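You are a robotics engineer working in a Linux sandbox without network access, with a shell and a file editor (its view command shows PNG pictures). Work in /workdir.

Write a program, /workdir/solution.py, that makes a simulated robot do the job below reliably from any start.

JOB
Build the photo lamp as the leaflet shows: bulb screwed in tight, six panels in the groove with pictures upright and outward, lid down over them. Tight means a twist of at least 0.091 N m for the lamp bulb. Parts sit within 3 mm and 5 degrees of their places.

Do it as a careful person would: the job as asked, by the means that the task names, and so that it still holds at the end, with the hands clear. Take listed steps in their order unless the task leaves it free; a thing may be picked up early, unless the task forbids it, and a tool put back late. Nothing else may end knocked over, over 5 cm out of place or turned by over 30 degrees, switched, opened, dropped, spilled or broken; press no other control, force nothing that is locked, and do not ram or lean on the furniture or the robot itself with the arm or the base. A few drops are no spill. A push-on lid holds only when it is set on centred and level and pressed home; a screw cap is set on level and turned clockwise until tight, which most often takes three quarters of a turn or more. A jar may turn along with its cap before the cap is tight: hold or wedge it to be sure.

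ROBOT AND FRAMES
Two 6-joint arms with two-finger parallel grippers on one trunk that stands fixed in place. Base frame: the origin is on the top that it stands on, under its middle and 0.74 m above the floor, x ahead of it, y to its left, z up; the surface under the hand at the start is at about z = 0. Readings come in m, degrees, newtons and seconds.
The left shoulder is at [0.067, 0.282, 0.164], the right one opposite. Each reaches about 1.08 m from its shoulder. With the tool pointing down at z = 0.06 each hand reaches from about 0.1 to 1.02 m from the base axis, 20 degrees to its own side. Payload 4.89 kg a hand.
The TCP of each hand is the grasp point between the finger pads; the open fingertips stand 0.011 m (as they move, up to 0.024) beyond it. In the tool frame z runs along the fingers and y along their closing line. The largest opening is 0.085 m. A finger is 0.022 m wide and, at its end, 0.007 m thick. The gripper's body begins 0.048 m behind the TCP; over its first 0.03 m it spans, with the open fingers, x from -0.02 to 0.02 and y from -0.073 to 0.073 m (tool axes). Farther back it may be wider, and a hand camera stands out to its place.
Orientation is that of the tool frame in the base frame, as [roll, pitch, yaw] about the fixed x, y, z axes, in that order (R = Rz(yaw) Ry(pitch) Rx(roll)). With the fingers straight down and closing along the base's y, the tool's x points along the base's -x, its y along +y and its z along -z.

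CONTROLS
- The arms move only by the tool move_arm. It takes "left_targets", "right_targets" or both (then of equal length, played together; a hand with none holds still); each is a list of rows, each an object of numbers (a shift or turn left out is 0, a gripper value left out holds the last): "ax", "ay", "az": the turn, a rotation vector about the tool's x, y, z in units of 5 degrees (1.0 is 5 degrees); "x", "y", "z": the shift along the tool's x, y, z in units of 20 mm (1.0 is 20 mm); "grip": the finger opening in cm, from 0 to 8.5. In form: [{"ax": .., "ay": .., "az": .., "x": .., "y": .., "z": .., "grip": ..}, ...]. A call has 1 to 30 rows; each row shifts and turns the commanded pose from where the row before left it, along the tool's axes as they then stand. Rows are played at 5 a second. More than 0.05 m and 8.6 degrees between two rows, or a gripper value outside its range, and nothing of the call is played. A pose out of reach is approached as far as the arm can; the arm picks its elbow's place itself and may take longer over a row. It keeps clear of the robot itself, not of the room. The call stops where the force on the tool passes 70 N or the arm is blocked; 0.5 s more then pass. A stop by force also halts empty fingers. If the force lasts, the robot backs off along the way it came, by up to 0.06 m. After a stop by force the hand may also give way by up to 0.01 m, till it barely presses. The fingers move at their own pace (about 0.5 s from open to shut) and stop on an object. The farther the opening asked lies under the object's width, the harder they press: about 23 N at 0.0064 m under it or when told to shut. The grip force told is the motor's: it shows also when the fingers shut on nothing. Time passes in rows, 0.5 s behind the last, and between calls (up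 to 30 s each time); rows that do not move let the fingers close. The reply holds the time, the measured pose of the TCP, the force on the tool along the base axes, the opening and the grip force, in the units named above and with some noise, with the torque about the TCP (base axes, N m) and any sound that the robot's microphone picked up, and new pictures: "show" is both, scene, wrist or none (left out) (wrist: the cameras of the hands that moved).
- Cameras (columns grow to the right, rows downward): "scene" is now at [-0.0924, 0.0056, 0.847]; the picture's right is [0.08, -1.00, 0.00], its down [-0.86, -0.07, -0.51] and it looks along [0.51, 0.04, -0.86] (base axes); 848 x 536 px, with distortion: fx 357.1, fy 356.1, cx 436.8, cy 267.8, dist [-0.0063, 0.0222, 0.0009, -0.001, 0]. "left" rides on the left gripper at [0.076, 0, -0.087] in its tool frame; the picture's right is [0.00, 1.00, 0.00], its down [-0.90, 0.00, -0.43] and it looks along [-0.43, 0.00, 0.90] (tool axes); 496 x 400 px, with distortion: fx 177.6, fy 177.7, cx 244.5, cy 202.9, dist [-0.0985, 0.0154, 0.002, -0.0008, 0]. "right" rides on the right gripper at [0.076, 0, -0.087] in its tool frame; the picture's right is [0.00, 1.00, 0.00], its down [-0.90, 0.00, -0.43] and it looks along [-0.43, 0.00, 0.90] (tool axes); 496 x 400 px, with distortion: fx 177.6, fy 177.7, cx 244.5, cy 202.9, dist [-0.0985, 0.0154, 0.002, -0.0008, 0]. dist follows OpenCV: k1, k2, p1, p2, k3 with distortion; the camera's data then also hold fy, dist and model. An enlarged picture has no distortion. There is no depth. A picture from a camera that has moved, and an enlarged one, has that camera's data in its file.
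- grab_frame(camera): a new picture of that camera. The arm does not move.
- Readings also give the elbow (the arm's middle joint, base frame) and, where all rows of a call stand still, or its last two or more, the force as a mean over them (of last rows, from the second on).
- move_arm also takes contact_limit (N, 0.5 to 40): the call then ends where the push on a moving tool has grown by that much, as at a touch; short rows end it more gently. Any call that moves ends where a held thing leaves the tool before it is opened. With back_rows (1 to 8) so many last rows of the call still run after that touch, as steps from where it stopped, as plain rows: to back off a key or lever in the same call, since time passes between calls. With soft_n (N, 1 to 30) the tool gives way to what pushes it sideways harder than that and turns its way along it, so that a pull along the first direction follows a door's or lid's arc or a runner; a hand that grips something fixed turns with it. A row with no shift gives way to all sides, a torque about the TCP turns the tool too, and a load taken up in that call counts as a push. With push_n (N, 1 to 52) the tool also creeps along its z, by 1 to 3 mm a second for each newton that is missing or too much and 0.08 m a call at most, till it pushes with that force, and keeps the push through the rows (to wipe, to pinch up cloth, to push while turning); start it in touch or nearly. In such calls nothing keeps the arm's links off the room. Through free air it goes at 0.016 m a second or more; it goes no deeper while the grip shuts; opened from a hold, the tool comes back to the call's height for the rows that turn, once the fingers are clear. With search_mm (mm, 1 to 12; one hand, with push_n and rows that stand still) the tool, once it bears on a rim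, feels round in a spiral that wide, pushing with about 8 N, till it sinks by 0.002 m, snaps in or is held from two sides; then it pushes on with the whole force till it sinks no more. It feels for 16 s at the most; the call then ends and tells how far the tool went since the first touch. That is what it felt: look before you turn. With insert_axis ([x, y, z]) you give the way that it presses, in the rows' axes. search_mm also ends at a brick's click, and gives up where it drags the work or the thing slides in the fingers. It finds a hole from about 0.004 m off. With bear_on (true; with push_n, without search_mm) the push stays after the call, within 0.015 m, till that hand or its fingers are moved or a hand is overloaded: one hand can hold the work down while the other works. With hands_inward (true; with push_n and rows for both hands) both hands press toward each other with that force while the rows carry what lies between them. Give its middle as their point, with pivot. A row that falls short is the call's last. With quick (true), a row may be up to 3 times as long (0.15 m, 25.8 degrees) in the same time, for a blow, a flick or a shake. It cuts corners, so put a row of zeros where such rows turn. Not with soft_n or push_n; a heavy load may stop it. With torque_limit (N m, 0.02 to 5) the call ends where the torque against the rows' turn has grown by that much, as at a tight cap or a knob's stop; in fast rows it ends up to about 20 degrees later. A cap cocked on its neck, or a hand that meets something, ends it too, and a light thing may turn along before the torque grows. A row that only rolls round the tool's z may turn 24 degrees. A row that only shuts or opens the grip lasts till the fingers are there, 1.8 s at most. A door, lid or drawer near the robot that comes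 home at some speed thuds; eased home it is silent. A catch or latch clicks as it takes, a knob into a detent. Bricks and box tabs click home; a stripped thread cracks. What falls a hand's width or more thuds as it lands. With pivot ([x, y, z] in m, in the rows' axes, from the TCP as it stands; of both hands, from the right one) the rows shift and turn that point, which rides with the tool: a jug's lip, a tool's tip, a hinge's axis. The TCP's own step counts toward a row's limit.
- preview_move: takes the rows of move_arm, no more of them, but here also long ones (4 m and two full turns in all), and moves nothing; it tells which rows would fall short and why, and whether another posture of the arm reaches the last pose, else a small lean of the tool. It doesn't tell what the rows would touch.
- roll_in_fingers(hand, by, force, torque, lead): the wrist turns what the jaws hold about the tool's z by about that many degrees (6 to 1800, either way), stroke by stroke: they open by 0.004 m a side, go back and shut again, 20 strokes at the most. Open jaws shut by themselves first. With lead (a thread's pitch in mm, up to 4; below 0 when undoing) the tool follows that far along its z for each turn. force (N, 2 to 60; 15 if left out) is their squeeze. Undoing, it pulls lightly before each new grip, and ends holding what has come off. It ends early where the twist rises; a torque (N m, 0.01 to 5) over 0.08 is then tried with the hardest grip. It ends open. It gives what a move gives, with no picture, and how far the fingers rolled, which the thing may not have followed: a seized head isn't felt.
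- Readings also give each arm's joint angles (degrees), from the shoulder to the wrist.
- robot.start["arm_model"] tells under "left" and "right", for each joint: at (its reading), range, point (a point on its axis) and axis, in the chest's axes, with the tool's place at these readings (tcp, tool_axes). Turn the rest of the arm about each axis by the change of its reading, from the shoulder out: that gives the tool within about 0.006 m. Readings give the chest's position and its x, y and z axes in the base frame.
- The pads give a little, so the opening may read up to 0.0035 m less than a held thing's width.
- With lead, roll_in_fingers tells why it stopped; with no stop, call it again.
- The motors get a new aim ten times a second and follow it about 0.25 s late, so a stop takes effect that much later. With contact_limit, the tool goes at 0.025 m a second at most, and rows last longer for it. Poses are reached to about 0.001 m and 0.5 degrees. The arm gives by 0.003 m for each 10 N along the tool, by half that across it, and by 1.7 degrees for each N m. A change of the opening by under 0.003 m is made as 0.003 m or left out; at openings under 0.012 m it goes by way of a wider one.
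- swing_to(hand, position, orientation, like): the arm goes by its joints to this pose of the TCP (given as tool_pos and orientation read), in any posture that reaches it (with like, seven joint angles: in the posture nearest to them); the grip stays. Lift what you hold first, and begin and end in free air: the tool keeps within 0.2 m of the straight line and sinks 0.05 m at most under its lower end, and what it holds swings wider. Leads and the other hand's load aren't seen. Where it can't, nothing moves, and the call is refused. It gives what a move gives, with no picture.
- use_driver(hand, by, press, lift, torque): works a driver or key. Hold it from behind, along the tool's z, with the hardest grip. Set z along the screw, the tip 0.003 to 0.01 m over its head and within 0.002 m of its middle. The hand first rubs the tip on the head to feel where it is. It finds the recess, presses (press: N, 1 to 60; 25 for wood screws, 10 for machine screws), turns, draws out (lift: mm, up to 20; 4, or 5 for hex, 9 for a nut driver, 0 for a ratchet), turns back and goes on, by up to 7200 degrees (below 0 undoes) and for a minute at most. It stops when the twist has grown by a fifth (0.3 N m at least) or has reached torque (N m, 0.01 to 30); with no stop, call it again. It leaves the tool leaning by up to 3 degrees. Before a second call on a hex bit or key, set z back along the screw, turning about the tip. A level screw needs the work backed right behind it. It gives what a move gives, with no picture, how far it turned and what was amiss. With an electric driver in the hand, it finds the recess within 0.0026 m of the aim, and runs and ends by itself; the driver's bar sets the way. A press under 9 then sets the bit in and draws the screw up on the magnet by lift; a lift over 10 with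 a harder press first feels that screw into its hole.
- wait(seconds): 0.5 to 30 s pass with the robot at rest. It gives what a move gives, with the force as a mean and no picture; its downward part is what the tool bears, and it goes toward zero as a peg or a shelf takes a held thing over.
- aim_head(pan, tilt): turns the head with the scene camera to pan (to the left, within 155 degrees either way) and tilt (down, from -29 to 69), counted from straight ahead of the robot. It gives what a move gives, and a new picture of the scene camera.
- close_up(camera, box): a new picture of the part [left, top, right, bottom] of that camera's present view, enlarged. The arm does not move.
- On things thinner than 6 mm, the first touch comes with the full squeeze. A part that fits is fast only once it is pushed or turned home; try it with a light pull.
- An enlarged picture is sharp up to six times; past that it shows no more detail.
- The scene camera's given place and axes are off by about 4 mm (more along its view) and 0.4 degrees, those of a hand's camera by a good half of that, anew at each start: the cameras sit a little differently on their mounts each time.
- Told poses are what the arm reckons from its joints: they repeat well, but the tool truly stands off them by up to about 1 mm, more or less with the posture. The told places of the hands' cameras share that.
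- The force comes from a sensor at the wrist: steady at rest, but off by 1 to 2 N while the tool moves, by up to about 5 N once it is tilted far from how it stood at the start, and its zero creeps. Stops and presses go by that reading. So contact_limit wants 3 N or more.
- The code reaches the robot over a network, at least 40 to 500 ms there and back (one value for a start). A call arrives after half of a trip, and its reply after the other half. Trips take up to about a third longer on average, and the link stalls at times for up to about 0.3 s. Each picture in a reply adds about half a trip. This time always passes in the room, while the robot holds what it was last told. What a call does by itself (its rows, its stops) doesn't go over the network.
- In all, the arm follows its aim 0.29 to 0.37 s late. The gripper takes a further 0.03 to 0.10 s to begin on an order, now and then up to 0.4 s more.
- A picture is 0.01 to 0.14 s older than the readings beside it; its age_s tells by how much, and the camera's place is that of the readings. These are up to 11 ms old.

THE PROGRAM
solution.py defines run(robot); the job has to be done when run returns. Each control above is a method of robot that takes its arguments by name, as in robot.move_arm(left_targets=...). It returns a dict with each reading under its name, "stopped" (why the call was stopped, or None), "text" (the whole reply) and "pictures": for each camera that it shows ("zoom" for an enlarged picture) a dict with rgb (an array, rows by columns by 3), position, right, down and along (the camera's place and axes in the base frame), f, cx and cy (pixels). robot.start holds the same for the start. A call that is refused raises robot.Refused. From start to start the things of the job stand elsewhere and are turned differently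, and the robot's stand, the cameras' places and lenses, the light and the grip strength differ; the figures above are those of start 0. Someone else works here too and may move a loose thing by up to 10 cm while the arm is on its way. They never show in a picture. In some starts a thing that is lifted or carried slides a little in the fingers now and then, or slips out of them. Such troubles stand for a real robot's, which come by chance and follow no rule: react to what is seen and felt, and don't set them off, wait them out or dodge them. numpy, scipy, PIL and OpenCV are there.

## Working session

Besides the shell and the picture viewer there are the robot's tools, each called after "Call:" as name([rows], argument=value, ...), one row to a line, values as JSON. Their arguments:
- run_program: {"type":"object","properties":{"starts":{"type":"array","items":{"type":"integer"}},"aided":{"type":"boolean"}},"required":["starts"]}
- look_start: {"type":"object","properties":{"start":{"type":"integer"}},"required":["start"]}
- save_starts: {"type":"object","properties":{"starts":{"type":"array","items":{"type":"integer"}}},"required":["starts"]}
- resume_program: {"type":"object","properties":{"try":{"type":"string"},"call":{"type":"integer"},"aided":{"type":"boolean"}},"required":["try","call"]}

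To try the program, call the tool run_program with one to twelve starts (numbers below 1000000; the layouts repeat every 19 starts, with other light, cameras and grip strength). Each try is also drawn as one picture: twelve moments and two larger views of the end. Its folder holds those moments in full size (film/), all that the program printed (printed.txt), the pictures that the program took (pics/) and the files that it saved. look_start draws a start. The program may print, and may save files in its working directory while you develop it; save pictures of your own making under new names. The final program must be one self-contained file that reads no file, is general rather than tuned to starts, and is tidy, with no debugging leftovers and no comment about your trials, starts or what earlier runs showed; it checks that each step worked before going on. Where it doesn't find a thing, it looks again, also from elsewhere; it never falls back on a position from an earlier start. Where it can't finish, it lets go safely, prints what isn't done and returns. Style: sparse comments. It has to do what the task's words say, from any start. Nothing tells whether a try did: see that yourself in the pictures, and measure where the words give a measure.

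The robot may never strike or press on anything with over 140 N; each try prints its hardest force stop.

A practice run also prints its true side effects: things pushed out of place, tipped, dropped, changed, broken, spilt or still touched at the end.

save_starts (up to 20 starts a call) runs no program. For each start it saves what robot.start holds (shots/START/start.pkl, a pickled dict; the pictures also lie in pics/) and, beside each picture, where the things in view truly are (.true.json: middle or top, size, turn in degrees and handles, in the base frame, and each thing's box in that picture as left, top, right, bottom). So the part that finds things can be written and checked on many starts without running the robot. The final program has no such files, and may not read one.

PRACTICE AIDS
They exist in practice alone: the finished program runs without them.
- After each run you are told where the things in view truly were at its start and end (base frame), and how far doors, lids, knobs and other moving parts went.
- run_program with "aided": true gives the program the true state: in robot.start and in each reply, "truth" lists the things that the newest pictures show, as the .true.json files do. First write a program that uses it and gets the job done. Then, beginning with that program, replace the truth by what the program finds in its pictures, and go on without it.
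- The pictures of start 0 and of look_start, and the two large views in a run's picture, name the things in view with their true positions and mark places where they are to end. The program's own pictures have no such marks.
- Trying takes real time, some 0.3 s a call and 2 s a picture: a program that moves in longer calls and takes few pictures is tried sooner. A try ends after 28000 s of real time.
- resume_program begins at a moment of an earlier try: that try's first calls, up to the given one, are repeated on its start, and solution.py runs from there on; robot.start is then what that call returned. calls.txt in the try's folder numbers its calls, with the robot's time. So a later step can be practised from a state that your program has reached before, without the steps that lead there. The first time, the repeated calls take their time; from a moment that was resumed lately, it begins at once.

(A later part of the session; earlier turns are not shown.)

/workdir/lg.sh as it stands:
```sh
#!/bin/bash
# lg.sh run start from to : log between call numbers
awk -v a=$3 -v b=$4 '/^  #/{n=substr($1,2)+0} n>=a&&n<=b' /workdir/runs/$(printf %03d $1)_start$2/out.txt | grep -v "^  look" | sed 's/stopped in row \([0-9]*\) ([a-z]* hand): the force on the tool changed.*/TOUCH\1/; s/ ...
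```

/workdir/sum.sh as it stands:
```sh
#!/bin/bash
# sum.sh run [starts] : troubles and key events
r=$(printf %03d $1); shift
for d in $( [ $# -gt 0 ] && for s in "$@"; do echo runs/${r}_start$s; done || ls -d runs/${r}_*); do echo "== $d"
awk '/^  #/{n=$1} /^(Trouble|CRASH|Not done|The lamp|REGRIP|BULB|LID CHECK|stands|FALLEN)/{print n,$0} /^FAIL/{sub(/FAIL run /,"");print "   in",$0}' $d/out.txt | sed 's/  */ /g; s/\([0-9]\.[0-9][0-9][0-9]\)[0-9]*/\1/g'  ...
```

Call:
run_program(starts=[0,2,4,6,8,9,10,11])

```text
start 0: the program ran to its end; ended at 1203 s after 791 calls; force stops 0; side effects: none; picture: runs/024_start0/film.png
truly, at the start (base frame, m): photo lamp base middle [0.227, 0.008, 0.02], turned -19.0 degrees; photo panel middle [0.142, 0.278, 0.054], turned -92.0 degrees; photo panel middle [0.194, 0.276, 0.054], turned -92.0 degrees; photo panel middle [0.252, 0.274, 0.054], turned -92.0 degrees; photo panel middle [0.138, 0.178, 0.054], turned -92.0 degrees; photo panel middle [0.19, 0.176, 0.054], turned -92.0 degrees; photo panel middle [0.248, 0.174, 0.054], turned -92.0 degrees; photo lamp lid middle [0.153, -0.249, 0.026], turned -4.0 degrees; lamp bulb middle [0.142, -0.13, 0.043], turned -89.0 degrees; photo lamp leaflet middle [0.489, -0.004, 0.133], turned -83.0 degrees; panel board middle [0.193, 0.226, 0.012], turned -92.0 degrees; lid board middle [0.188, -0.224, 0.012], turned -89.0 degrees
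truly, at the end (base frame, m): photo lamp base middle [0.229, 0.005, 0.02], turned -37.0 degrees; photo panel middle [0.385, 0.406, 0.002], turned -33.0 degrees; photo panel middle [0.176, 0.013, 0.057], turned -97.0 degrees; photo panel middle [0.207, 0.056, 0.057], turned -157.0 degrees; photo panel middle [0.264, 0.049, 0.057], turned 143.0 degrees; photo panel middle [0.283, -0.002, 0.057], turned 83.0 degrees; photo panel middle [0.25, -0.046, 0.057], turned 23.0 degrees; photo lamp lid middle [0.153, -0.249, 0.026], turned -4.0 degrees; lamp bulb middle [0.229, 0.005, 0.06], turned 118.0 degrees

start 2: the program ran to its end; ended at 946 s after 444 calls; force stops 0; side effects: none; picture: runs/024_start2/film.png
truly, at the start (base frame, m): photo lamp base middle [0.29, -0.136, 0.02], turned 83.0 degrees; photo panel middle [0.174, 0.134, 0.054], turned -88.0 degrees; photo panel middle [0.226, 0.136, 0.054], turned -88.0 degrees; photo panel middle [0.283, 0.139, 0.054], turned -88.0 degrees; photo panel middle [0.178, 0.034, 0.054], turned -88.0 degrees; photo panel middle [0.23, 0.037, 0.054], turned -88.0 degrees; photo panel middle [0.288, 0.039, 0.054], turned -88.0 degrees; photo lamp lid middle [0.232, -0.482, 0.026], turned 81.0 degrees; folded cleaning cloth middle [0.89, 0.26, 0.13], turned 180.0 degrees; photo lamp leaflet middle [0.526, -0.219, 0.133], turned -93.0 degrees
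truly, at the end (base frame, m): photo lamp base middle [0.29, -0.135, 0.02], turned 83.0 degrees; photo panel middle [0.235, -0.128, 0.057], turned -97.0 degrees; photo panel middle [0.256, -0.18, 0.057], turned -37.0 degrees; photo panel middle [0.312, -0.187, 0.057], turned 23.0 degrees; photo panel middle [0.267, -0.084, 0.057], turned -157.0 degrees; photo panel middle [0.346, -0.141, 0.057], turned 83.0 degrees; photo lamp lid middle [0.291, -0.135, 0.111], turned 83.0 degrees; photo lamp leaflet middle [0.526, -0.219, 0.133], turned -93.0 degrees

start 4: the program ran to its end; ended at 658 s after 355 calls; force stops 0; side effects: none; picture: runs/024_start4/film.png
truly, at the start (base frame, m): photo lamp base middle [0.282, -0.043, 0.02], turned 9.0 degrees; photo panel middle [0.225, 0.204, 0.054], turned -93.0 degrees; photo panel middle [0.278, 0.201, 0.054], turned -93.0 degrees; photo panel middle [0.335, 0.199, 0.054], turned -93.0 degrees; photo panel middle [0.22, 0.104, 0.054], turned -93.0 degrees; photo panel middle [0.273, 0.101, 0.054], turned -93.0 degrees; photo panel middle [0.33, 0.099, 0.054], turned -93.0 degrees; photo lamp lid middle [0.333, -0.374, 0.025], turned 34.0 degrees; lamp bulb middle [0.29, -0.232, 0.022], turned 12.0 degrees; photo lamp leaflet middle [0.554, -0.107, 0.133], turned -93.0 degrees; lid board middle [0.293, -0.279, 0.012], turned -87.0 degrees; folded cleaning cloth middle [0.94, 0.36, 0.13], turned 180.0 degrees
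truly, at the end (base frame, m): photo lamp base middle [0.283, -0.042, 0.02], turned 9.0 degrees; photo panel middle [0.23, -0.022, 0.057], turned -111.0 degrees; photo panel middle [0.239, -0.077, 0.057], turned -51.0 degrees; photo panel middle [0.335, -0.062, 0.057], turned 69.0 degrees; photo panel middle [0.291, -0.098, 0.057], turned 9.0 degrees; photo lamp lid middle [0.283, -0.042, 0.111], turned 9.0 degrees; photo lamp leaflet middle [0.554, -0.107, 0.133], turned -93.0 degrees

start 6: the program ran to its end; ended at 529 s after 260 calls; force stops 0; side effects: none; picture: runs/024_start6/film.png
truly, at the start (base frame, m): photo lamp base middle [0.29, -0.003, 0.02], turned -88.0 degrees; photo panel middle [0.242, 0.25, 0.054], turned -88.0 degrees; photo panel middle [0.295, 0.251, 0.054], turned -88.0 degrees; photo panel middle [0.352, 0.253, 0.054], turned -88.0 degrees; photo panel middle [0.246, 0.15, 0.054], turned -88.0 degrees; photo panel middle [0.298, 0.151, 0.054], turned -88.0 degrees; photo panel middle [0.356, 0.153, 0.054], turned -88.0 degrees; photo lamp lid middle [0.243, -0.31, 0.024], turned -123.0 degrees; lamp bulb middle [0.284, -0.19, 0.022], turned -113.0 degrees; photo lamp leaflet middle [0.578, -0.023, 0.133], turned -96.0 degrees; folded cleaning cloth middle [0.94, 0.41, 0.13], turned 180.0 degrees; lid board middle [0.314, -0.233, 0.012], turned -96.0 degrees; panel board middle [0.297, 0.201, 0.012], turned -88.0 degrees
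truly, at the end (base frame, m): photo lamp base middle [0.29, -0.003, 0.02], turned -87.0 degrees; photo panel middle [0.346, 0.001, 0.057], turned 92.0 degrees; photo panel middle [0.314, 0.045, 0.057], turned 153.0 degrees; photo panel middle [0.355, 0.254, 0.025], turned -88.0 degrees; photo panel middle [0.321, -0.051, 0.057], turned 33.0 degrees; photo panel middle [0.265, -0.053, 0.057], turned -28.0 degrees; photo panel middle [0.26, 0.044, 0.057], turned -148.0 degrees; photo lamp lid middle [0.243, -0.31, 0.024], turned -123.0 degrees; lamp bulb middle [0.29, -0.003, 0.06], turned 110.0 degrees

start 8: the program ran to its end; ended at 690 s after 421 calls; force stops 0; side effects: none; picture: runs/024_start8/film.png
truly, at the start (base frame, m): photo lamp base middle [0.339, -0.134, 0.02], turned -7.0 degrees; photo panel middle [0.217, 0.112, 0.054], turned -80.0 degrees; photo panel middle [0.269, 0.121, 0.054], turned -80.0 degrees; photo panel middle [0.326, 0.131, 0.054], turned -80.0 degrees; photo panel middle [0.235, 0.014, 0.054], turned -80.0 degrees; photo panel middle [0.287, 0.023, 0.054], turned -80.0 degrees; photo panel middle [0.343, 0.033, 0.054], turned -80.0 degrees; photo lamp lid middle [0.298, -0.474, 0.026], turned -52.0 degrees; lamp bulb middle [0.278, -0.333, 0.022], turned -129.0 degrees; photo lamp leaflet middle [0.571, -0.18, 0.133], turned -97.0 degrees; lid board middle [0.308, -0.407, 0.012], turned -70.0 degrees; panel board middle [0.278, 0.072, 0.012], turned -80.0 degrees
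truly, at the end (base frame, m): photo lamp base middle [0.338, -0.135, 0.02], turned -8.0 degrees; photo panel middle [0.346, -0.079, 0.057], turned 172.0 degrees; photo panel middle [0.294, -0.1, 0.057], turned -128.0 degrees; photo panel middle [0.286, -0.156, 0.057], turned -68.0 degrees; photo panel middle [0.391, -0.114, 0.057], turned 112.0 degrees; photo panel middle [0.383, -0.169, 0.057], turned 52.0 degrees; photo panel middle [0.331, -0.19, 0.057], turned -8.0 degrees; photo lamp lid middle [0.339, -0.134, 0.111], turned -68.0 degrees; lamp bulb middle [0.338, -0.135, 0.06], turned 2.0 degrees; photo lamp leaflet middle [0.571, -0.18, 0.133], turned -97.0 degrees

start 9: the program ran to its end; ended at 698 s after 352 calls; force stops 0; side effects: none; picture: runs/024_start9/film.png
truly, at the start (base frame, m): photo lamp base middle [0.269, -0.092, 0.02], turned 41.0 degrees; photo panel middle [0.227, 0.183, 0.054], turned -87.0 degrees; photo panel middle [0.28, 0.186, 0.054], turned -87.0 degrees; photo panel middle [0.337, 0.189, 0.054], turned -87.0 degrees; photo panel middle [0.233, 0.083, 0.054], turned -87.0 degrees; photo panel middle [0.286, 0.086, 0.054], turned -87.0 degrees; photo panel middle [0.343, 0.09, 0.054], turned -87.0 degrees; photo lamp lid middle [0.243, -0.397, 0.026], turned 151.0 degrees; lamp bulb middle [0.328, -0.255, 0.022], turned -88.0 degrees; photo lamp leaflet middle [0.56, -0.178, 0.133], turned -86.0 degrees; folded cleaning cloth middle [0.94, 0.31, 0.13], turned 180.0 degrees; lid board middle [0.286, -0.334, 0.012], turned -89.0 degrees
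truly, at the end (base frame, m): photo lamp base middle [0.27, -0.097, 0.02], turned 35.0 degrees; photo panel middle [0.237, -0.052, 0.057], turned -145.0 degrees; photo panel middle [0.214, -0.103, 0.057], turned -85.0 degrees; photo panel middle [0.245, -0.148, 0.057], turned -25.0 degrees; photo panel middle [0.325, -0.092, 0.057], turned 95.0 degrees; photo panel middle [0.302, -0.143, 0.057], turned 35.0 degrees; photo lamp lid middle [0.271, -0.098, 0.111], turned 155.0 degrees; lamp bulb middle [0.27, -0.097, 0.06], turned 93.0 degrees; photo lamp leaflet middle [0.56, -0.178, 0.133], turned -86.0 degrees

start 10: the program ran to its end; ended at 891 s after 518 calls; force stops 0; side effects: none; picture: runs/024_start10/film.png
truly, at the start (base frame, m): photo lamp base middle [0.253, -0.086, 0.02], turned 94.0 degrees; photo panel middle [0.192, 0.168, 0.054], turned -94.0 degrees; photo panel middle [0.245, 0.165, 0.054], turned -94.0 degrees; photo panel middle [0.302, 0.161, 0.054], turned -94.0 degrees; photo panel middle [0.185, 0.068, 0.054], turned -94.0 degrees; photo panel middle [0.238, 0.065, 0.054], turned -94.0 degrees; photo panel middle [0.295, 0.061, 0.054], turned -94.0 degrees; photo lamp lid middle [0.254, -0.414, 0.026], turned 17.0 degrees; lamp bulb middle [0.26, -0.219, 0.022], turned -38.0 degrees; photo lamp leaflet middle [0.506, 0.011, 0.133], turned -89.0 degrees; panel board middle [0.241, 0.115, 0.012], turned -94.0 degrees; folded cleaning cloth middle [0.89, 0.31, 0.13], turned 180.0 degrees; lid board middle [0.246, -0.314, 0.012], turned -89.0 degrees
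truly, at the end (base frame, m): photo lamp base middle [0.248, -0.086, 0.02], turned 80.0 degrees; photo panel middle [0.193, -0.077, 0.057], turned -100.0 degrees; photo panel middle [0.212, -0.129, 0.057], turned -40.0 degrees; photo panel middle [0.268, -0.138, 0.057], turned 20.0 degrees; photo panel middle [0.228, -0.033, 0.057], turned -160.0 degrees; photo panel middle [0.304, -0.096, 0.057], turned 80.0 degrees; photo lamp lid middle [0.249, -0.086, 0.111], turned 20.0 degrees; lamp bulb middle [0.248, -0.086, 0.06], turned 109.0 degrees

start 11: the program ran to its end; ended at 693 s after 377 calls; force stops 0; side effects: none; picture: runs/024_start11/film.png
truly, at the start (base frame, m): photo lamp base middle [0.325, -0.096, 0.02], turned 172.0 degrees; photo panel middle [0.238, 0.16, 0.054], turned -86.0 degrees; photo panel middle [0.291, 0.164, 0.054], turned -86.0 degrees; photo panel middle [0.348, 0.168, 0.054], turned -86.0 degrees; photo panel middle [0.246, 0.06, 0.054], turned -86.0 degrees; photo panel middle [0.299, 0.064, 0.054], turned -86.0 degrees; photo panel middle [0.356, 0.068, 0.054], turned -86.0 degrees; photo lamp lid middle [0.254, -0.403, 0.026], turned -97.0 degrees; lamp bulb middle [0.332, -0.225, 0.022], turned -108.0 degrees; photo lamp leaflet middle [0.579, -0.135, 0.133], turned -101.0 degrees; lid board middle [0.281, -0.311, 0.012], turned -91.0 degrees; panel board middle [0.295, 0.114, 0.012], turned -86.0 degrees; folded cleaning cloth middle [0.94, 0.31, 0.13], turned 180.0 degrees
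truly, at the end (base frame, m): photo lamp base middle [0.326, -0.094, 0.02], turned 171.0 degrees; photo panel middle [0.317, -0.15, 0.057], turned -9.0 degrees; photo panel middle [0.37, -0.129, 0.057], turned 51.0 degrees; photo panel middle [0.378, -0.074, 0.057], turned 111.0 degrees; photo panel middle [0.274, -0.115, 0.057], turned -69.0 degrees; photo panel middle [0.282, -0.06, 0.057], turned -129.0 degrees; photo panel middle [0.334, -0.039, 0.057], turned 171.0 degrees; photo lamp lid middle [0.326, -0.095, 0.111], turned -129.0 degrees; lamp bulb middle [0.326, -0.094, 0.06], turned 131.0 degrees; photo lamp leaflet middle [0.579, -0.135, 0.133], turned -101.0 degrees
```

```bash
cd /workdir; N=16 ./sum.sh 24; grep -h "left the tool" runs/024_*/out.txt | cut -c1-60
```

```text
== runs/024_start0
#33 BULB right dome 0.0
#150 REGRIP
#153 stands 8.179 [0.068 0.915 7.316]
#262 REGRIP
#265 stands 8.749 [-0.398 0.068 8.964]
#280 REGRIP
#284 stands 0.370 [-0.112 -0.095 0.121]
#299 REGRIP
#303 stands 0.651 [-0.587 0.004 0.291]
#318 REGRIP
#322 stands 0.657 [-0.651 -0.136 0.196]
#331 REGRIP
#334 stands 27.344 [-0.197 -0.449 27.692]
#338 Trouble with panel 6 of 6: a panel does not enter the groove
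in fit_a_panel
#347 REGRIP
== runs/024_start10
#33 BULB right neck 0.0
#136 REGRIP
#139 stands 7.168 [-0.444 0.065 7.023]
#176 REGRIP
#180 stands 2.759 [0.542 0.008 3.026]
#198 REGRIP
#202 stands 0.721 [ 0.513 -0.121 0.061]
#217 REGRIP
#221 stands -0.581 [ 0.459 -0.307 -0.200]
#235 REGRIP
#239 stands 4.627 [-0.193 0.057 4.205]
#299 REGRIP
#302 stands 10.525 [ 0.179 -0.125 10.961 ]
#365 REGRIP
#369 stands -0.598 [-0.295 0.492 0.124]
#515 LID CHECK [0.005 0.056 1.156] [-0.013 -0.073 0.023] 0.942
== runs/024_start11
#33 BULB right neck 0.0
#374 LID CHECK [0.568 0.093 0.392] [ 0.059 0.344 -0.224] 0.839
#377 The lamp is built.
== runs/024_start2
#33 BULB right ends 29.999
#170 REGRIP
#174 stands 3.376 [-0.019 0.866 -1.721]
#261 REGRIP
#264 stands 8.423 [-0.292 -0.026 9.615]
#297 REGRIP
#301 stands 5.617 [0.315 0.012 0.716]
#441 LID CHECK [ 0.719 -0.527 1.480] [-0.154 0.004 0.064] 1.0
#444 The lamp is built.
== runs/024_start4
#33 BULB right neck 0.0
#136 REGRIP
#140 stands -0.466 [-0.329 -0.129 0.214]
#271 REGRIP
#275 stands -0.356 [0.276 0.099 0.134]
#352 LID CHECK [-0.281 0.337 1.060] [ 0.018 0.053 -0.140] 0.811
#355 The lamp is built.
== runs/024_start6
#33 BULB right neck 0.0
#125 REGRIP
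#129 stands -0.558 [ 0.265 -0.424 -4.761 ]
#225 Trouble with panel 5 of 6: the panel slipped out of the fingers
in fit_a_panel pick_panel move play follow follow check_hold
#253 Trouble with panel 6 of 6: no panel can be brought to the groove
in fit_a_panel plan_panel
#259 Not done: panel 6 of 6, and all that follows it in the leaflet.
== runs/024_start8
#33 BULB right neck 14.999
#45 Trouble with the bulb: something is in the way of the fingers at the bulb
in fit_the_bulb pick_bulb
#51 BULB right ends 11.999
#279 REGRIP
#283 stands 2.349 [ 0.339 -0.256 3.019]
#418 LID CHECK [0.361 0.608 0.638 ] [ 0.107 -0.029 -0.160] 0.980
#421 The lamp is built.
== runs/024_start9
#33 BULB right neck 0.0
#178 REGRIP
#182 stands 0.846 [-0.033 0. 0.215]
#349 LID CHECK [ 0.463 -0.502 1.651] [ 0.271 -0.005 -0.075] 1.0
#352 The lamp is built.
```

```bash
cd /workdir
./lg.sh 24 0 252 304 150
```

```text
 #253 go l [0.1945,-0.0393,0.1947] err [-0.5 0.1 -0.5] [-0.2 -0.4 -0.] F [1.4,-0.4,-0.2] T 0.03 w 0.0039 19.1 
base [-0.5854 -0.2243] -37.1291 0.9238 97
held panel 0.1118
 #256 go l [0.1946,-0.0394,0.1874] err [-0.2 0.7 -0.1] [-0.3 -0.2 -0.1] F [0.9,-0.4,0.5] T 0.02 w 0.0039 18.8 
 #257 go l [0.1947,-0.0402,0.0976] err [0.3 0.3 0.7] [-0.3 -0.5 0.1] F [1.0,-0.8,0.0] T 0.02 w 0.0039 19.2 
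base [-0.1336 -0.1791] -37.1545 0.7540 46
 #260 go l [0.1945,-0.0397,0.0929] err [0.7 0.5 0.6] [0.1 -0.3 -0.1] F [0.9,-0.2,0.0] T 0.06 w 0.0039 18.7 
 #261 go l [0.1947,-0.0397,0.0907] err [1.2 0.7 0.7] [0.1 -0.2 -0.3] F [2.0,-1.1,-0.1] T 0.03 w 0.0039 19.4 
 #262 go l [0.1939,-0.0401,0.0907] err [0. 0. 0.] [0. 0. 0.] F [1.8,-0.3,0.5] T 0.04 w 0.0039 19.0 TOUCH2
foot after [-0.1387 -0.0258 15.5728]
REGRIP
 #263 go l [0.1939,-0.0399,0.1102] err [0. 0.2 -0.5] [-0.1 0.1 0.] F [0.6,-0.3,-0.9] T 0.02 w 0.0039 19.2 
 #264 go l [0.1909,-0.0445,0.1101] err [-0.2 -0.4 -0.6] [-0.1 0.2 -0.2] F [1.5,-0.9,0.1] T 0.03 w 0.0039 19.0 
 #265 go l [0.1916,-0.0441,0.0961] err [0. 0. 0.] [0. 0. 0.] F [1.1,-0.1,1.1] T 0.05 w 0.0039 18.9 TOUCH6
stands 8.7490 [-0.3981 0.068 8.9643]
 #266 grip l [0.1914,-0.0437,0.0959] err [-0.2 0.4 -0.2] [0. 0. 0.] F [1.4,-0.1,0.3] T 0.07 w 0.0099 0.1 
 #267 go l [0.1915,-0.0437,0.0876] err [-0.1 0.4 0.] [-0. 0. -0.] F [1.1,-0.5,0.0] T 0.04 w 0.0099 0.0 
 #268 grip l [0.1915,-0.0437,0.0876] err [-0.1 0.4 0.] [-0. 0. -0.] F [1.1,-0.7,0.2] T 0.01 w 0.0039 19.2 
 #269 go l [0.1908,-0.0432,0.1962] err [-0.7 0.8 0.7] [-0. 0. -0.] F [1.4,-0.3,-0.9] T 0.04 w 0.0039 18.9 
 #270 go l [0.1933,-0.0395,0.1962] err [-0.8 0.4 0.6] [-0.1 -0.4 -0.2] F [1.4,-0.8,0.3] T 0.03 w 0.0039 19.5 
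base [0.2329 0.0795] -37.3767 0.9519 99
held panel -3.3599
 #273 go l [0.1947,-0.0402,0.187] err [-0.2 0.2 -0.2] [-0.1 -0.3 -0.3] F [1.2,0.0,-0.6] T 0.04 w 0.0039 19.0 
 #274 go l [0.1935,-0.0398,0.0983] err [-0.9 0.4 0.4] [-0.1 -0.1 -0.3] F [0.9,0.0,-0.1] T 0.04 w 0.0039 18.4 
base [-0.457 0.0292] -37.1364 0.7627 45
 #277 go l [0.1936,-0.0394,0.0938] err [-1.2 0.9 0.8] [-0.1 0.1 -0.1] F [1.4,-0.3,-1.0] T 0.05 w 0.0039 18.9 
 #278 go l [0.1937,-0.0405,0.0903] err [-1.4 0.4 0.] [-0.1 0.2 0.1] F [0.7,0.0,0.0] T 0.04 w 0.0039 19.1 
 #279 go l [0.1946,-0.0397,0.0893] err [-0.7 0.6 0.2] [-0.1 -0.1 -0.3] F [1.5,-0.1,-0.6] T 0.07 w 0.0039 19.0 
foot [-0.7112 -0.857 13.7314]
 #280 go l [0.1946,-0.0397,0.0876] err [0. 0. 0.] [0. 0. 0.] F [1.9,-0.8,0.1] T 0.05 w 0.0039 19.1 TOUCH5
foot after [-0.7099 -0.8581 12.0314]
REGRIP
 #281 go l [0.1943,-0.0394,0.1073] err [-0.3 0.3 -0.3] [-0. 0. -0.] F [1.2,0.1,-0.7] T 0.05 w 0.0039 19.4 
 #282 go l [0.1904,-0.0442,0.1071] err [-0.8 -0. -0.5] [0. 0.2 0.2] F [1.2,0.1,-1.2] T 0.06 w 0.0039 19.4 
 #283 go l [0.1907,-0.0435,0.0934] err [-0.9 0.4 -0.7] [0.1 0.3 0.3] F [1.6,0.0,-0.2] T 0.07 w 0.0039 19.5 
 #284 go l [0.1911,-0.0439,0.0877] err [0. 0. 0.] [0. 0. 0.] F [1.2,-0.6,0.1] T 0.03 w 0.0039 19.5 TOUCH6
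stands 0.3703 [-0.1125 -0.0954 0.1211]
 #285 grip l [0.191,-0.0439,0.0877] err [-0.1 0. 0.] [-0. 0. -0.6] F [1.2,-0.8,0.0] T 0.02 w 0.0099 0.0 
 #286 go l [0.191,-0.0439,0.0877] err [-0.1 0. 0.4] [-0. 0. -0.6] F [1.2,-0.8,0.0] T 0.02 w 0.0099 0.0 
 #287 grip l [0.1911,-0.0439,0.0877] err [0. 0. 0.4] [-0. 0. -0.5] F [1.4,-0.8,0.2] T 0.03 w 0.0039 19.0 
 #288 go l [0.1904,-0.0432,0.1959] err [-0.7 0.6 0.6] [-0. 0. -0.6] F [0.7,-1.5,-0.8] T -0.03 w 0.0039 19.5 
 #289 go l [0.1935,-0.0402,0.1958] err [-0.5 -0.4 0.1] [-0. 0.1 -0.4] F [0.1,-1.3,-0.6] T -0.04 w 0.0039 19.6 
base [0.3532 -0.051] -37.1894 0.9230 96
held panel -4.4906
 #292 go l [0.1944,-0.0397,0.1884] err [-0.6 -0. 0.6] [-0.1 -0.3 -0.3] F [0.4,0.1,-0.4] T 0.03 w 0.0039 19.0 
 #293 go l [0.1959,-0.0397,0.0982] err [0.7 0.3 1.] [-0.1 -0.1 -0.2] F [0.8,0.1,-0.4] T 0.05 w 0.0039 19.8 
base [-0.2797 -0.0699] -37.1921 0.7301 46
 #296 go l [0.1935,-0.0399,0.0933] err [-0.2 0.3 0.7] [-0.2 0.1 -0.1] F [0.9,0.4,0.2] T 0.07 w 0.0039 19.4 
 #297 go l [0.1947,-0.0397,0.0911] err [0.2 0.6 0.6] [-0.2 -0.2 -0.4] F [0.8,-0.6,-0.7] T 0.01 w 0.0039 19.0 
 #298 go l [0.1942,-0.0404,0.0892] err [0. 0.1 0.6] [0.3 0. -0.2] F [0.9,0.3,-0.3] T 0.06 w 0.0039 19.3 
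foot [0.3557 0.1933 13.4753]
 #299 go l [0.1942,-0.041,0.0873] err [0. 0. 0.] [0. 0. 0.] F [1.2,-0.5,0.7] T 0.03 w 0.0039 19.2 TOUCH6
foot after [-0.006 0.672 11.5752]
REGRIP
 #300 go l [0.1941,-0.0406,0.1069] err [-0.1 0.4 -0.4] [-0. -0. -0.] F [1.2,0.7,0.0] T 0.07 w 0.0039 19.4 
 #301 go l [0.1913,-0.0435,0.107] err [-0.1 0.8 -0.3] [-0.2 0.1 0.2] F [0.7,-0.2,-0.9] T 0.02 w 0.0039 19.0 
 #302 go l [0.1911,-0.0439,0.0943] err [-0.3 0.8 0.3] [-0.3 -0.3 -0.1] F [0.9,0.2,-0.1] T 0.05 w 0.0039 19.0 
 #303 go l [0.1913,-0.0441,0.088] err [0. 0. 0.] [0. 0. 0.] F [0.5,0.5,0.3] T 0.06 w 0.0039 19.5 TOUCH5
stands 0.6511 [-0.5877 0.0046 0.2911]
 #304 grip l [0.1913,-0.0441,0.0879] err [-0. 0. -0.1] [0. 0. 0.] F [0.7,0.7,-0.3] T 0.08 w 0.0099 0.1 
```

```bash
cd /workdir; ./lg.sh 24 10 166 246 130 | grep -v "^foot \[\|^board"
```

```text
 #167 go l [0.229,-0.033,0.1965] err [0.3 -0.2 1.2] [0.2 0.1 -0.1] F [-0.6,-0.1,-0.2] T 0.0 w 0.004 36.7 
base [-0.0048 0.1299] -39.9875 0.8333 125
held panel 0.0905
 #170 go l [0.2281,-0.0327,0.187] err [-0.5 0. 1.3] [0.4 0.2 -0.1] F [-0.1,-0.4,-0.5] T 0.02 w 0.004 37.0 
 #171 go l [0.2292,-0.0333,0.0971] err [-0.2 -0.5 1.4] [0.1 0. -0.2] F [-1.0,-0.9,0.1] T 0.01 w 0.004 36.1 
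base [0.0021 -0.0707] -40.0190 0.5 42
base [-6.499 -2.4447] -40.0000 0.6279 54
 #174 go l [0.2227,-0.0353,0.0929] err [0.1 -0.7 1.2] [0.3 0.1 -0.3] F [-0.1,-0.2,-0.1] T 0.0 w 0.004 37.4 
 #175 go l [0.222,-0.0347,0.0907] err [-0.4 -0.2 1.4] [0. 0.3 0.1] F [-0.3,-0.9,0.2] T 0.01 w 0.004 36.4 
 #176 go l [0.2221,-0.0357,0.0903] err [0. 0. 0.] [0. 0. 0.] F [-0.3,-0.3,0.4] T 0.01 w 0.004 36.8 TOUCH2
foot after [-0.376 -0.5169 15.2322]
REGRIP
 #177 go l [0.2219,-0.0353,0.11] err [-0.2 0.4 -0.3] [0.1 0. 0.] F [-0.3,-1.1,-0.2] T 0.0 w 0.004 36.8 
 #178 go l [0.2209,-0.0311,0.1099] err [-0.1 -0.2 -0.4] [0.1 -0.1 -0.] F [-1.0,-0.4,-0.2] T 0.02 w 0.004 37.4 
 #179 go l [0.2212,-0.0303,0.0931] err [0.4 -0. -0.4] [0.1 -0.2 -0.] F [-0.4,-0.2,0.5] T 0.03 w 0.004 37.0 
 #180 go l [0.2211,-0.0303,0.0901] err [0. 0. 0.] [0. 0. 0.] F [-0.9,0.0,1.3] T 0.02 w 0.004 36.9 TOUCH4
stands 2.7597 [0.5421 0.0087 3.0266]
 #181 grip l [0.221,-0.0302,0.09] err [-0.1 0.1 -0.1] [-0. 0.3 -0.] F [-0.6,0.1,0.8] T 0.01 w 0.0101 0.0 
 #182 go l [0.2211,-0.0303,0.0881] err [0. -0. 0.7] [-0. 0.3 -0.] F [-0.5,0.1,0.6] T 0.01 w 0.0101 0.1 
 #183 grip l [0.2211,-0.0303,0.088] err [0. -0. 0.6] [-0. 0.3 -0.] F [-0.7,0.0,0.7] T 0.01 w 0.004 36.8 
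 #184 go l [0.2213,-0.0304,0.1961] err [0.1 -0. 0.7] [-0. 0.3 -0.] F [-0.5,-0.2,-0.2] T -0.02 w 0.004 37.1 
 #185 go l [0.2223,-0.0357,0.1956] err [-0.2 -0.4 -0.4] [0. 0.2 -0.] F [-0.3,-0.5,-0.1] T 0.01 w 0.004 36.7 
base [-0.5629 -0.2541] -40.1093 0.4647 79
base [6.3071 2.3349] -39.9802 0.8571 126
 #188 go l [0.229,-0.0326,0.1958] err [0.4 0.3 0.] [0.1 0.2 0.] F [-0.6,-0.6,0.1] T 0.01 w 0.004 36.5 
base [0.2205 -0.0597] -40.0591 0.8266 124
held panel -0.1819
 #191 go l [0.2287,-0.0328,0.1881] err [-0.2 0.3 0.1] [0.2 0.4 0.1] F [-0.4,-0.2,-0.1] T -0.01 w 0.004 36.8 
 #192 go l [0.2287,-0.0338,0.0983] err [-0.6 -0.5 0.3] [-0.2 0.4 -0.2] F [-0.5,-1.0,-0.1] T 0.01 w 0.004 36.6 
base [-1.1842 0.0355] -39.9668 0.5903 49
 #195 go l [0.228,-0.0336,0.0944] err [-0.1 -1. 0.6] [-0.1 0.1 -0.2] F [-0.2,-0.7,0.7] T 0.02 w 0.004 36.6 
 #196 go l [0.2279,-0.0329,0.0911] err [0.3 -0.8 0.3] [0. -0.1 -0.2] F [-0.5,-0.6,0.4] T -0.01 w 0.004 36.8 
 #197 go l [0.2274,-0.0327,0.0895] err [0.2 -0.4 0.4] [0.2 0.2 -0.2] F [-0.4,-0.2,-0.3] T 0.01 w 0.004 37.0 
 #198 go l [0.2277,-0.0336,0.0868] err [0. 0. 0.] [0. 0. 0.] F [0.0,-1.2,1.0] T 0.01 w 0.004 37.2 TOUCH7
foot after [-0.0849 -0.546 10.8623]
REGRIP
 #199 go l [0.227,-0.033,0.1069] err [-0.7 0.6 0.1] [0.1 0. -0.] F [-0.1,-0.5,-0.4] T 0.01 w 0.004 36.5 
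 #200 go l [0.2259,-0.0289,0.1071] err [-0.6 0.1 0.3] [0.1 0.1 0.] F [-0.6,-0.3,-0.2] T 0.02 w 0.004 37.1 
 #201 go l [0.2259,-0.028,0.0939] err [-0.5 0.5 0.3] [0.2 0.2 0.] F [-1.0,-0.6,0.2] T 0.04 w 0.004 36.2 
 #202 go l [0.2264,-0.0283,0.088] err [0. 0. 0.] [0. 0. 0.] F [-0.7,-0.4,0.9] T 0.02 w 0.004 37.3 TOUCH6
stands 0.7216 [0.5133 -0.1215 0.0614]
 #203 grip l [0.2264,-0.0283,0.088] err [0. 0. 0.] [0. 0. 0.] F [-0.7,-0.2,0.3] T 0.02 w 0.0101 0.1 
 #204 go l [0.2264,-0.0282,0.0869] err [0. 0.1 -0.4] [0. 0. 0.] F [-0.5,-0.5,0.8] T 0.01 w 0.0101 0.0 
 #205 grip l [0.2264,-0.0282,0.0869] err [0. 0.1 -0.4] [0. 0. 0.] F [-0.6,-0.4,0.5] T 0.01 w 0.004 36.8 
 #206 go l [0.2261,-0.028,0.1952] err [-0.4 0.3 -0.1] [0. 0. 0.] F [-0.1,-0.2,-0.1] T -0.02 w 0.004 37.2 
 #207 go l [0.2274,-0.0332,0.195] err [-0.2 -0.1 0.1] [-0. 0.1 0.] F [-0.6,-0.5,0.0] T -0.01 w 0.004 36.7 
base [1.0383 0.023] -39.9383 0.8456 126
held panel 0.0
 #210 go l [0.2291,-0.0327,0.1868] err [0.3 0.1 -0.3] [-0. 0.2 -0.] F [-0.1,-0.7,-0.1] T 0.02 w 0.004 36.5 
 #211 go l [0.229,-0.0331,0.0976] err [0.7 -0. 0.1] [-0.1 -0.1 -0.1] F [-0.7,-0.6,-0.5] T 0.01 w 0.004 37.1 
base [-1.07 -0.0015] -40.0586 0.5925 48
 #214 go l [0.2278,-0.0336,0.093] err [1. -0.4 -0.3] [-0.1 -0.3 0.] F [-0.4,-0.1,-0.5] T 0.02 w 0.004 36.4 
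 #215 go l [0.2267,-0.0336,0.0911] err [0.2 -0.8 -0.] [-0. -0. 0.1] F [-0.2,-0.2,-0.6] T 0.02 w 0.004 36.8 
 #216 go l [0.2278,-0.0329,0.0885] err [0.5 -0.5 -0.4] [0. 0.3 0.2] F [-0.3,-0.4,0.1] T 0.02 w 0.004 36.8 
 #217 go l [0.2283,-0.0334,0.0848] err [0. 0. 0.] [0. 0. 0.] F [-0.3,-1.1,-0.7] T 0.01 w 0.004 36.5 TOUCH7
foot after [0.496 -0.3637 9.4924]
REGRIP
 #218 go l [0.2278,-0.0331,0.1047] err [-0.5 0.3 -0.1] [0. 0. 0.] F [-0.8,-0.5,0.0] T 0.0 w 0.004 36.1 
 #219 go l [0.226,-0.0285,0.1048] err [-0.2 0.3 0.] [0. 0.2 -0.] F [-0.3,-0.5,-0.2] T 0.01 w 0.004 37.0 
 #220 go l [0.2258,-0.0282,0.0937] err [-0.2 0.6 0.4] [-0.1 -0.2 -0.] F [-0.1,-0.5,0.1] T 0.0 w 0.004 37.2 
 #221 go l [0.226,-0.0285,0.0871] err [0. 0. 0.] [0. 0. 0.] F [0.1,-0.6,0.8] T 0.02 w 0.004 37.2 TOUCH6
stands -0.5816 [0.4593 -0.3072 -0.2008]
 #222 grip l [0.226,-0.0285,0.0871] err [0. 0. 0.] [0. 0. 0.] F [-0.1,-0.6,0.5] T 0.02 w 0.0101 0.0 
 #223 go l [0.226,-0.0285,0.0871] err [0. -0. -0.6] [-0. 0. 0.] F [0.0,-0.3,0.3] T 0.02 w 0.0101 0.0 
 #224 grip l [0.2258,-0.0287,0.0881] err [-0.2 -0.2 0.4] [-0. 0. 0.] F [0.1,-0.8,0.5] T 0.0 w 0.004 37.0 
 #225 go l [0.2256,-0.0283,0.1958] err [-0.3 0.2 0.1] [-0. 0. 0.] F [-0.4,-0.5,-0.2] T 0.0 w 0.004 37.0 
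 #226 go l [0.227,-0.0328,0.1962] err [-0. 0.1 0.1] [0. 0.2 -0.] F [-1.0,0.1,-0.1] T 0.01 w 0.004 37.3 
base [1.1628 0.0264] -39.9757 0.8322 124
held panel 0.3614
 #229 go l [0.2291,-0.0322,0.188] err [0.4 0.5 -0.1] [-0.2 0.2 -0.1] F [-0.3,-0.5,-0.1] T 0.02 w 0.004 36.5 
 #230 go l [0.2293,-0.0329,0.0984] err [1.1 -0. 0.2] [0.3 0.2 -0.1] F [0.0,0.1,0.1] T 0.01 w 0.004 36.8 
base [-1.0671 -0.1061] -39.9959 0.5833 49
 #233 go l [0.2273,-0.0326,0.0939] err [0.6 0.3 0.2] [0.3 0.3 -0.1] F [-0.1,-0.4,0.3] T 0.01 w 0.004 36.6 
 #234 go l [0.2284,-0.0325,0.0912] err [1.3 0.6 0.1] [0.1 -0. -0.1] F [-0.7,-0.4,0.3] T 0.02 w 0.004 36.0 
 #235 go l [0.2275,-0.0335,0.0908] err [1.1 0. 1.6] [0.1 -0.1 -0.1] F [1.4,-0.6,2.2] T -0.01 w 0.004 36.9 
foot after [-0.3149 -0.0786 15.0043]
REGRIP
 #236 go l [0.2269,-0.0331,0.1093] err [0.5 0.4 0.1] [0.1 0.1 -0.1] F [-0.8,-0.9,0.1] T 0.0 w 0.004 36.3 
 #237 go l [0.2266,-0.0289,0.1092] err [0.9 0.2 -0.] [0.1 0.2 -0.2] F [-1.0,-0.9,0.1] T 0.01 w 0.004 37.3 
 #238 go l [0.226,-0.0286,0.0938] err [0.8 0.2 -0.] [0.1 0.4 -0.2] F [-0.4,-0.3,0.4] T -0.01 w 0.004 36.9 
 #239 go l [0.226,-0.0287,0.092] err [0. 0. 0.] [0. 0. 0.] F [-0.4,-0.3,1.3] T -0.01 w 0.004 37.3 TOUCH4
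stands 4.6271 [-0.1933 0.057 4.2053]
 #240 grip l [0.226,-0.0287,0.092] err [0. 0. 0.] [0. 0. 0.] F [-0.4,-0.6,0.9] T 0.0 w 0.0101 0.0 
 #241 go l [0.226,-0.0289,0.0877] err [-0. -0.2 0.3] [0. -0. -0.] F [-0.8,-0.2,-0.1] T 0.0 w 0.0101 0.0 
 #242 grip l [0.2255,-0.0287,0.0877] err [-0.5 0. 0.3] [0. -0. -0.] F [-0.6,0.1,-0.1] T 0.0 w 0.004 37.3 
 #243 go l [0.225,-0.0281,0.1959] err [-0.9 0.6 0.5] [0. -0. -0.] F [-0.4,-0.2,-0.4] T -0.01 w 0.004 37.1 
 #244 go l [0.2272,-0.0331,0.1954] err [-0.3 0.5 -0.3] [0. 0. -0.] F [-0.4,-0.3,0.2] T 0.0 w 0.004 37.0 
base [0.9218 0.0409] -39.9994 0.8724 130
held panel 0.3612
```

```bash
cd /workdir; for s in 0 9 10; do grep -h "^base\|^twists\|^turned\|^PANEL\|^Trouble" runs/024_start$s/out.txt | awk '/^base/{gsub(/\[ +/,"[");split($0,a,"] ");split(a[2],b," ");printf "%.0f ",b[1];next}{printf "\n%s | ",substr($0,1,($1=="twists")?150:16)}' | head -c 1300; echo; echo ----; done; grep -n "look\|^held panel\|^PANEL" runs/024_start0/out.txt | sed -n '/PANEL/,$p' | awk '{printf "%s ", substr($0,index($0,":")+1,22)}' | head -c 2200
```

```text
-19 -19 
turned 480.21123 | 
turned 720.23780 | 
turned 960.16466 | 
twists [0.0, 0.0, 0.0, 0.09, 0.08, 0.1, 0.15, 0.16, 0.18, 0.19] | 
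turned 1077.1384 | 
PANEL 1 left 2 [ | -19 -35 -37 -37 -37 -37 
PANEL 0 left 1 [ | -37 -37 -37 -37 
PANEL 2 left 3 [ | -37 -37 
PANEL 5 left 0 [ | -37 -37 
PANEL 3 left 4 [ | -37 -37 
PANEL 4 left 5 [ | -37 -37 -37 -37 -37 -37 -37 -37 -37 
Trouble with pan | -37 -37 -37 -37 -37 -37 -37 -37 -37 
Trouble with pan | -37 -37 -37 -37 -37 -37 -37 -37 
Trouble with pan | -37 -37 -37 -37 -37 -37 -37 -37 
Trouble with pan | -37 -37 -37 -37 -37 -37 -37 -37 
Trouble with pan | -37 -37 -37 -37 -37 -37 -37 -37 -37 
Trouble with pan | 
----
-19 -23 
turned 479.92282 | 
turned 719.87857 | 
turned 959.83415 | 
twists [0.0, 0.0, 0.0, 0.1, 0.11, 0.15, 0.14, 0.15, 0.17, 0.47] | 
turned 1069.4783 | 
PANEL 2 left 5 [ | -25 -25 
PANEL 1 left 2 [ | -25 -25 
PANEL 3 left 4 [ | -25 -25 -25 -25 
PANEL 0 left 1 [ | -25 -25 
PANEL 4 left 3 [ | -25 -25 
PANEL 5 left 0 [ | -25 -25 -25 -25 -24 -25 
----
-26 -26 
turned 480.01278 | 
turned 719.79707 | 
turned 959.78064 | 
twists [0.0, 0.0, 0.0, 0.05, 0.09, 0.1, 0.11, 0.13, 0.17, 0.19, 0.22] | 
turned 1067.5970 | 
PANEL 3 left 5 [ | -28 -40 -40 -40 -40 -40 
PANEL 2 left 2 [ | -40 -40 -40 -40 -40 -40 -40 -40 -40 -40 -40 -40 -40 
PANEL 4 left 4 [ | -40 -40 
PANEL 1 left 1 [ | -40 -40 -40 -40 
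PANEL 5 left 3 [ | -40 -40 
PANEL 0 left 0 [ | -40 -40 -40 -40 -40 -40 -40 -40 -40 -40 
----
PANEL 1 left 2 [  0. 1   look 16 left   look 17 left   look 18 left held panel -0.24432274   look 19 left   look 20 left   look 21 left held panel 0.0   look 22 left PANEL 0 left 1 [  0. 1   look 23 left   look 24 left held panel 0.080942618   look 25 left held panel 1.926745515   look 26 left   look 27 left held panel -0.09152412   look 28 left PANEL 2 left 3 [  0. 1   look 29 left   look 30 left held panel 0.648608921   look 31 left held panel 0.0   look 32 left PANEL 5 left 0 [  0. 1   look 33 left   look 34 left held panel -0.40668689   look 35 left held panel 0.184441909   look 36 left PANEL 3 left 4 [  0. 1   look 37 left   look 38 left held panel 0.156795205   look 39 left held panel -0.10092191   look 40 left PANEL 4 left 5 [  0. 1   look 41 left   look 42 left held panel 0.839162404   look 43 left held panel 0.111892262   look 44 left   look 45 left held panel -3.35995389   look 46 left   look 47 left held panel -4.49068740   look 48 left   look 49 left held panel -4.41524002   look 50 left   look 51 left held panel 9.959374926   look 52 left   look 53 right   look 54 left held panel -5.04090054   look 55 left held panel -4.92476529   look 56 left   look 57 left held panel -5.63107081   look 58 left   look 59 left held panel -5.74352446   look 60 left   look 61 left held panel -5.67238147   look 62 left   look 63 left   look 64 right   look 65 left held panel -5.75707873   look 66 left held panel -5.87193466   look 67 left   look 68 left held panel -5.83196879   look 69 left   look 70 left held panel -5.75682397   look 71 left   look 72 left held panel 12.41991840   look 73 left   look 74 right   look 75 left held panel -6.11329981   look 76 left held panel -6.68708371   look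 77 left   look 78 left held panel -6.24023343   look 79 left   look 80 left held panel 11.15660827   look 81 left held panel -5.67806195   look 82 left   look 83 left   look 84 right   look 85 left held panel -5.55242460   look 86 left held panel -5.67773965   look 87 left   look 88 left held panel 6.891263128   look 89 left held panel -5.80307446   look 90 left   look 91 left held panel -5.48257780   look 92 left   look 93 left   look 94 right   look 95 left held panel -5.57856513
```

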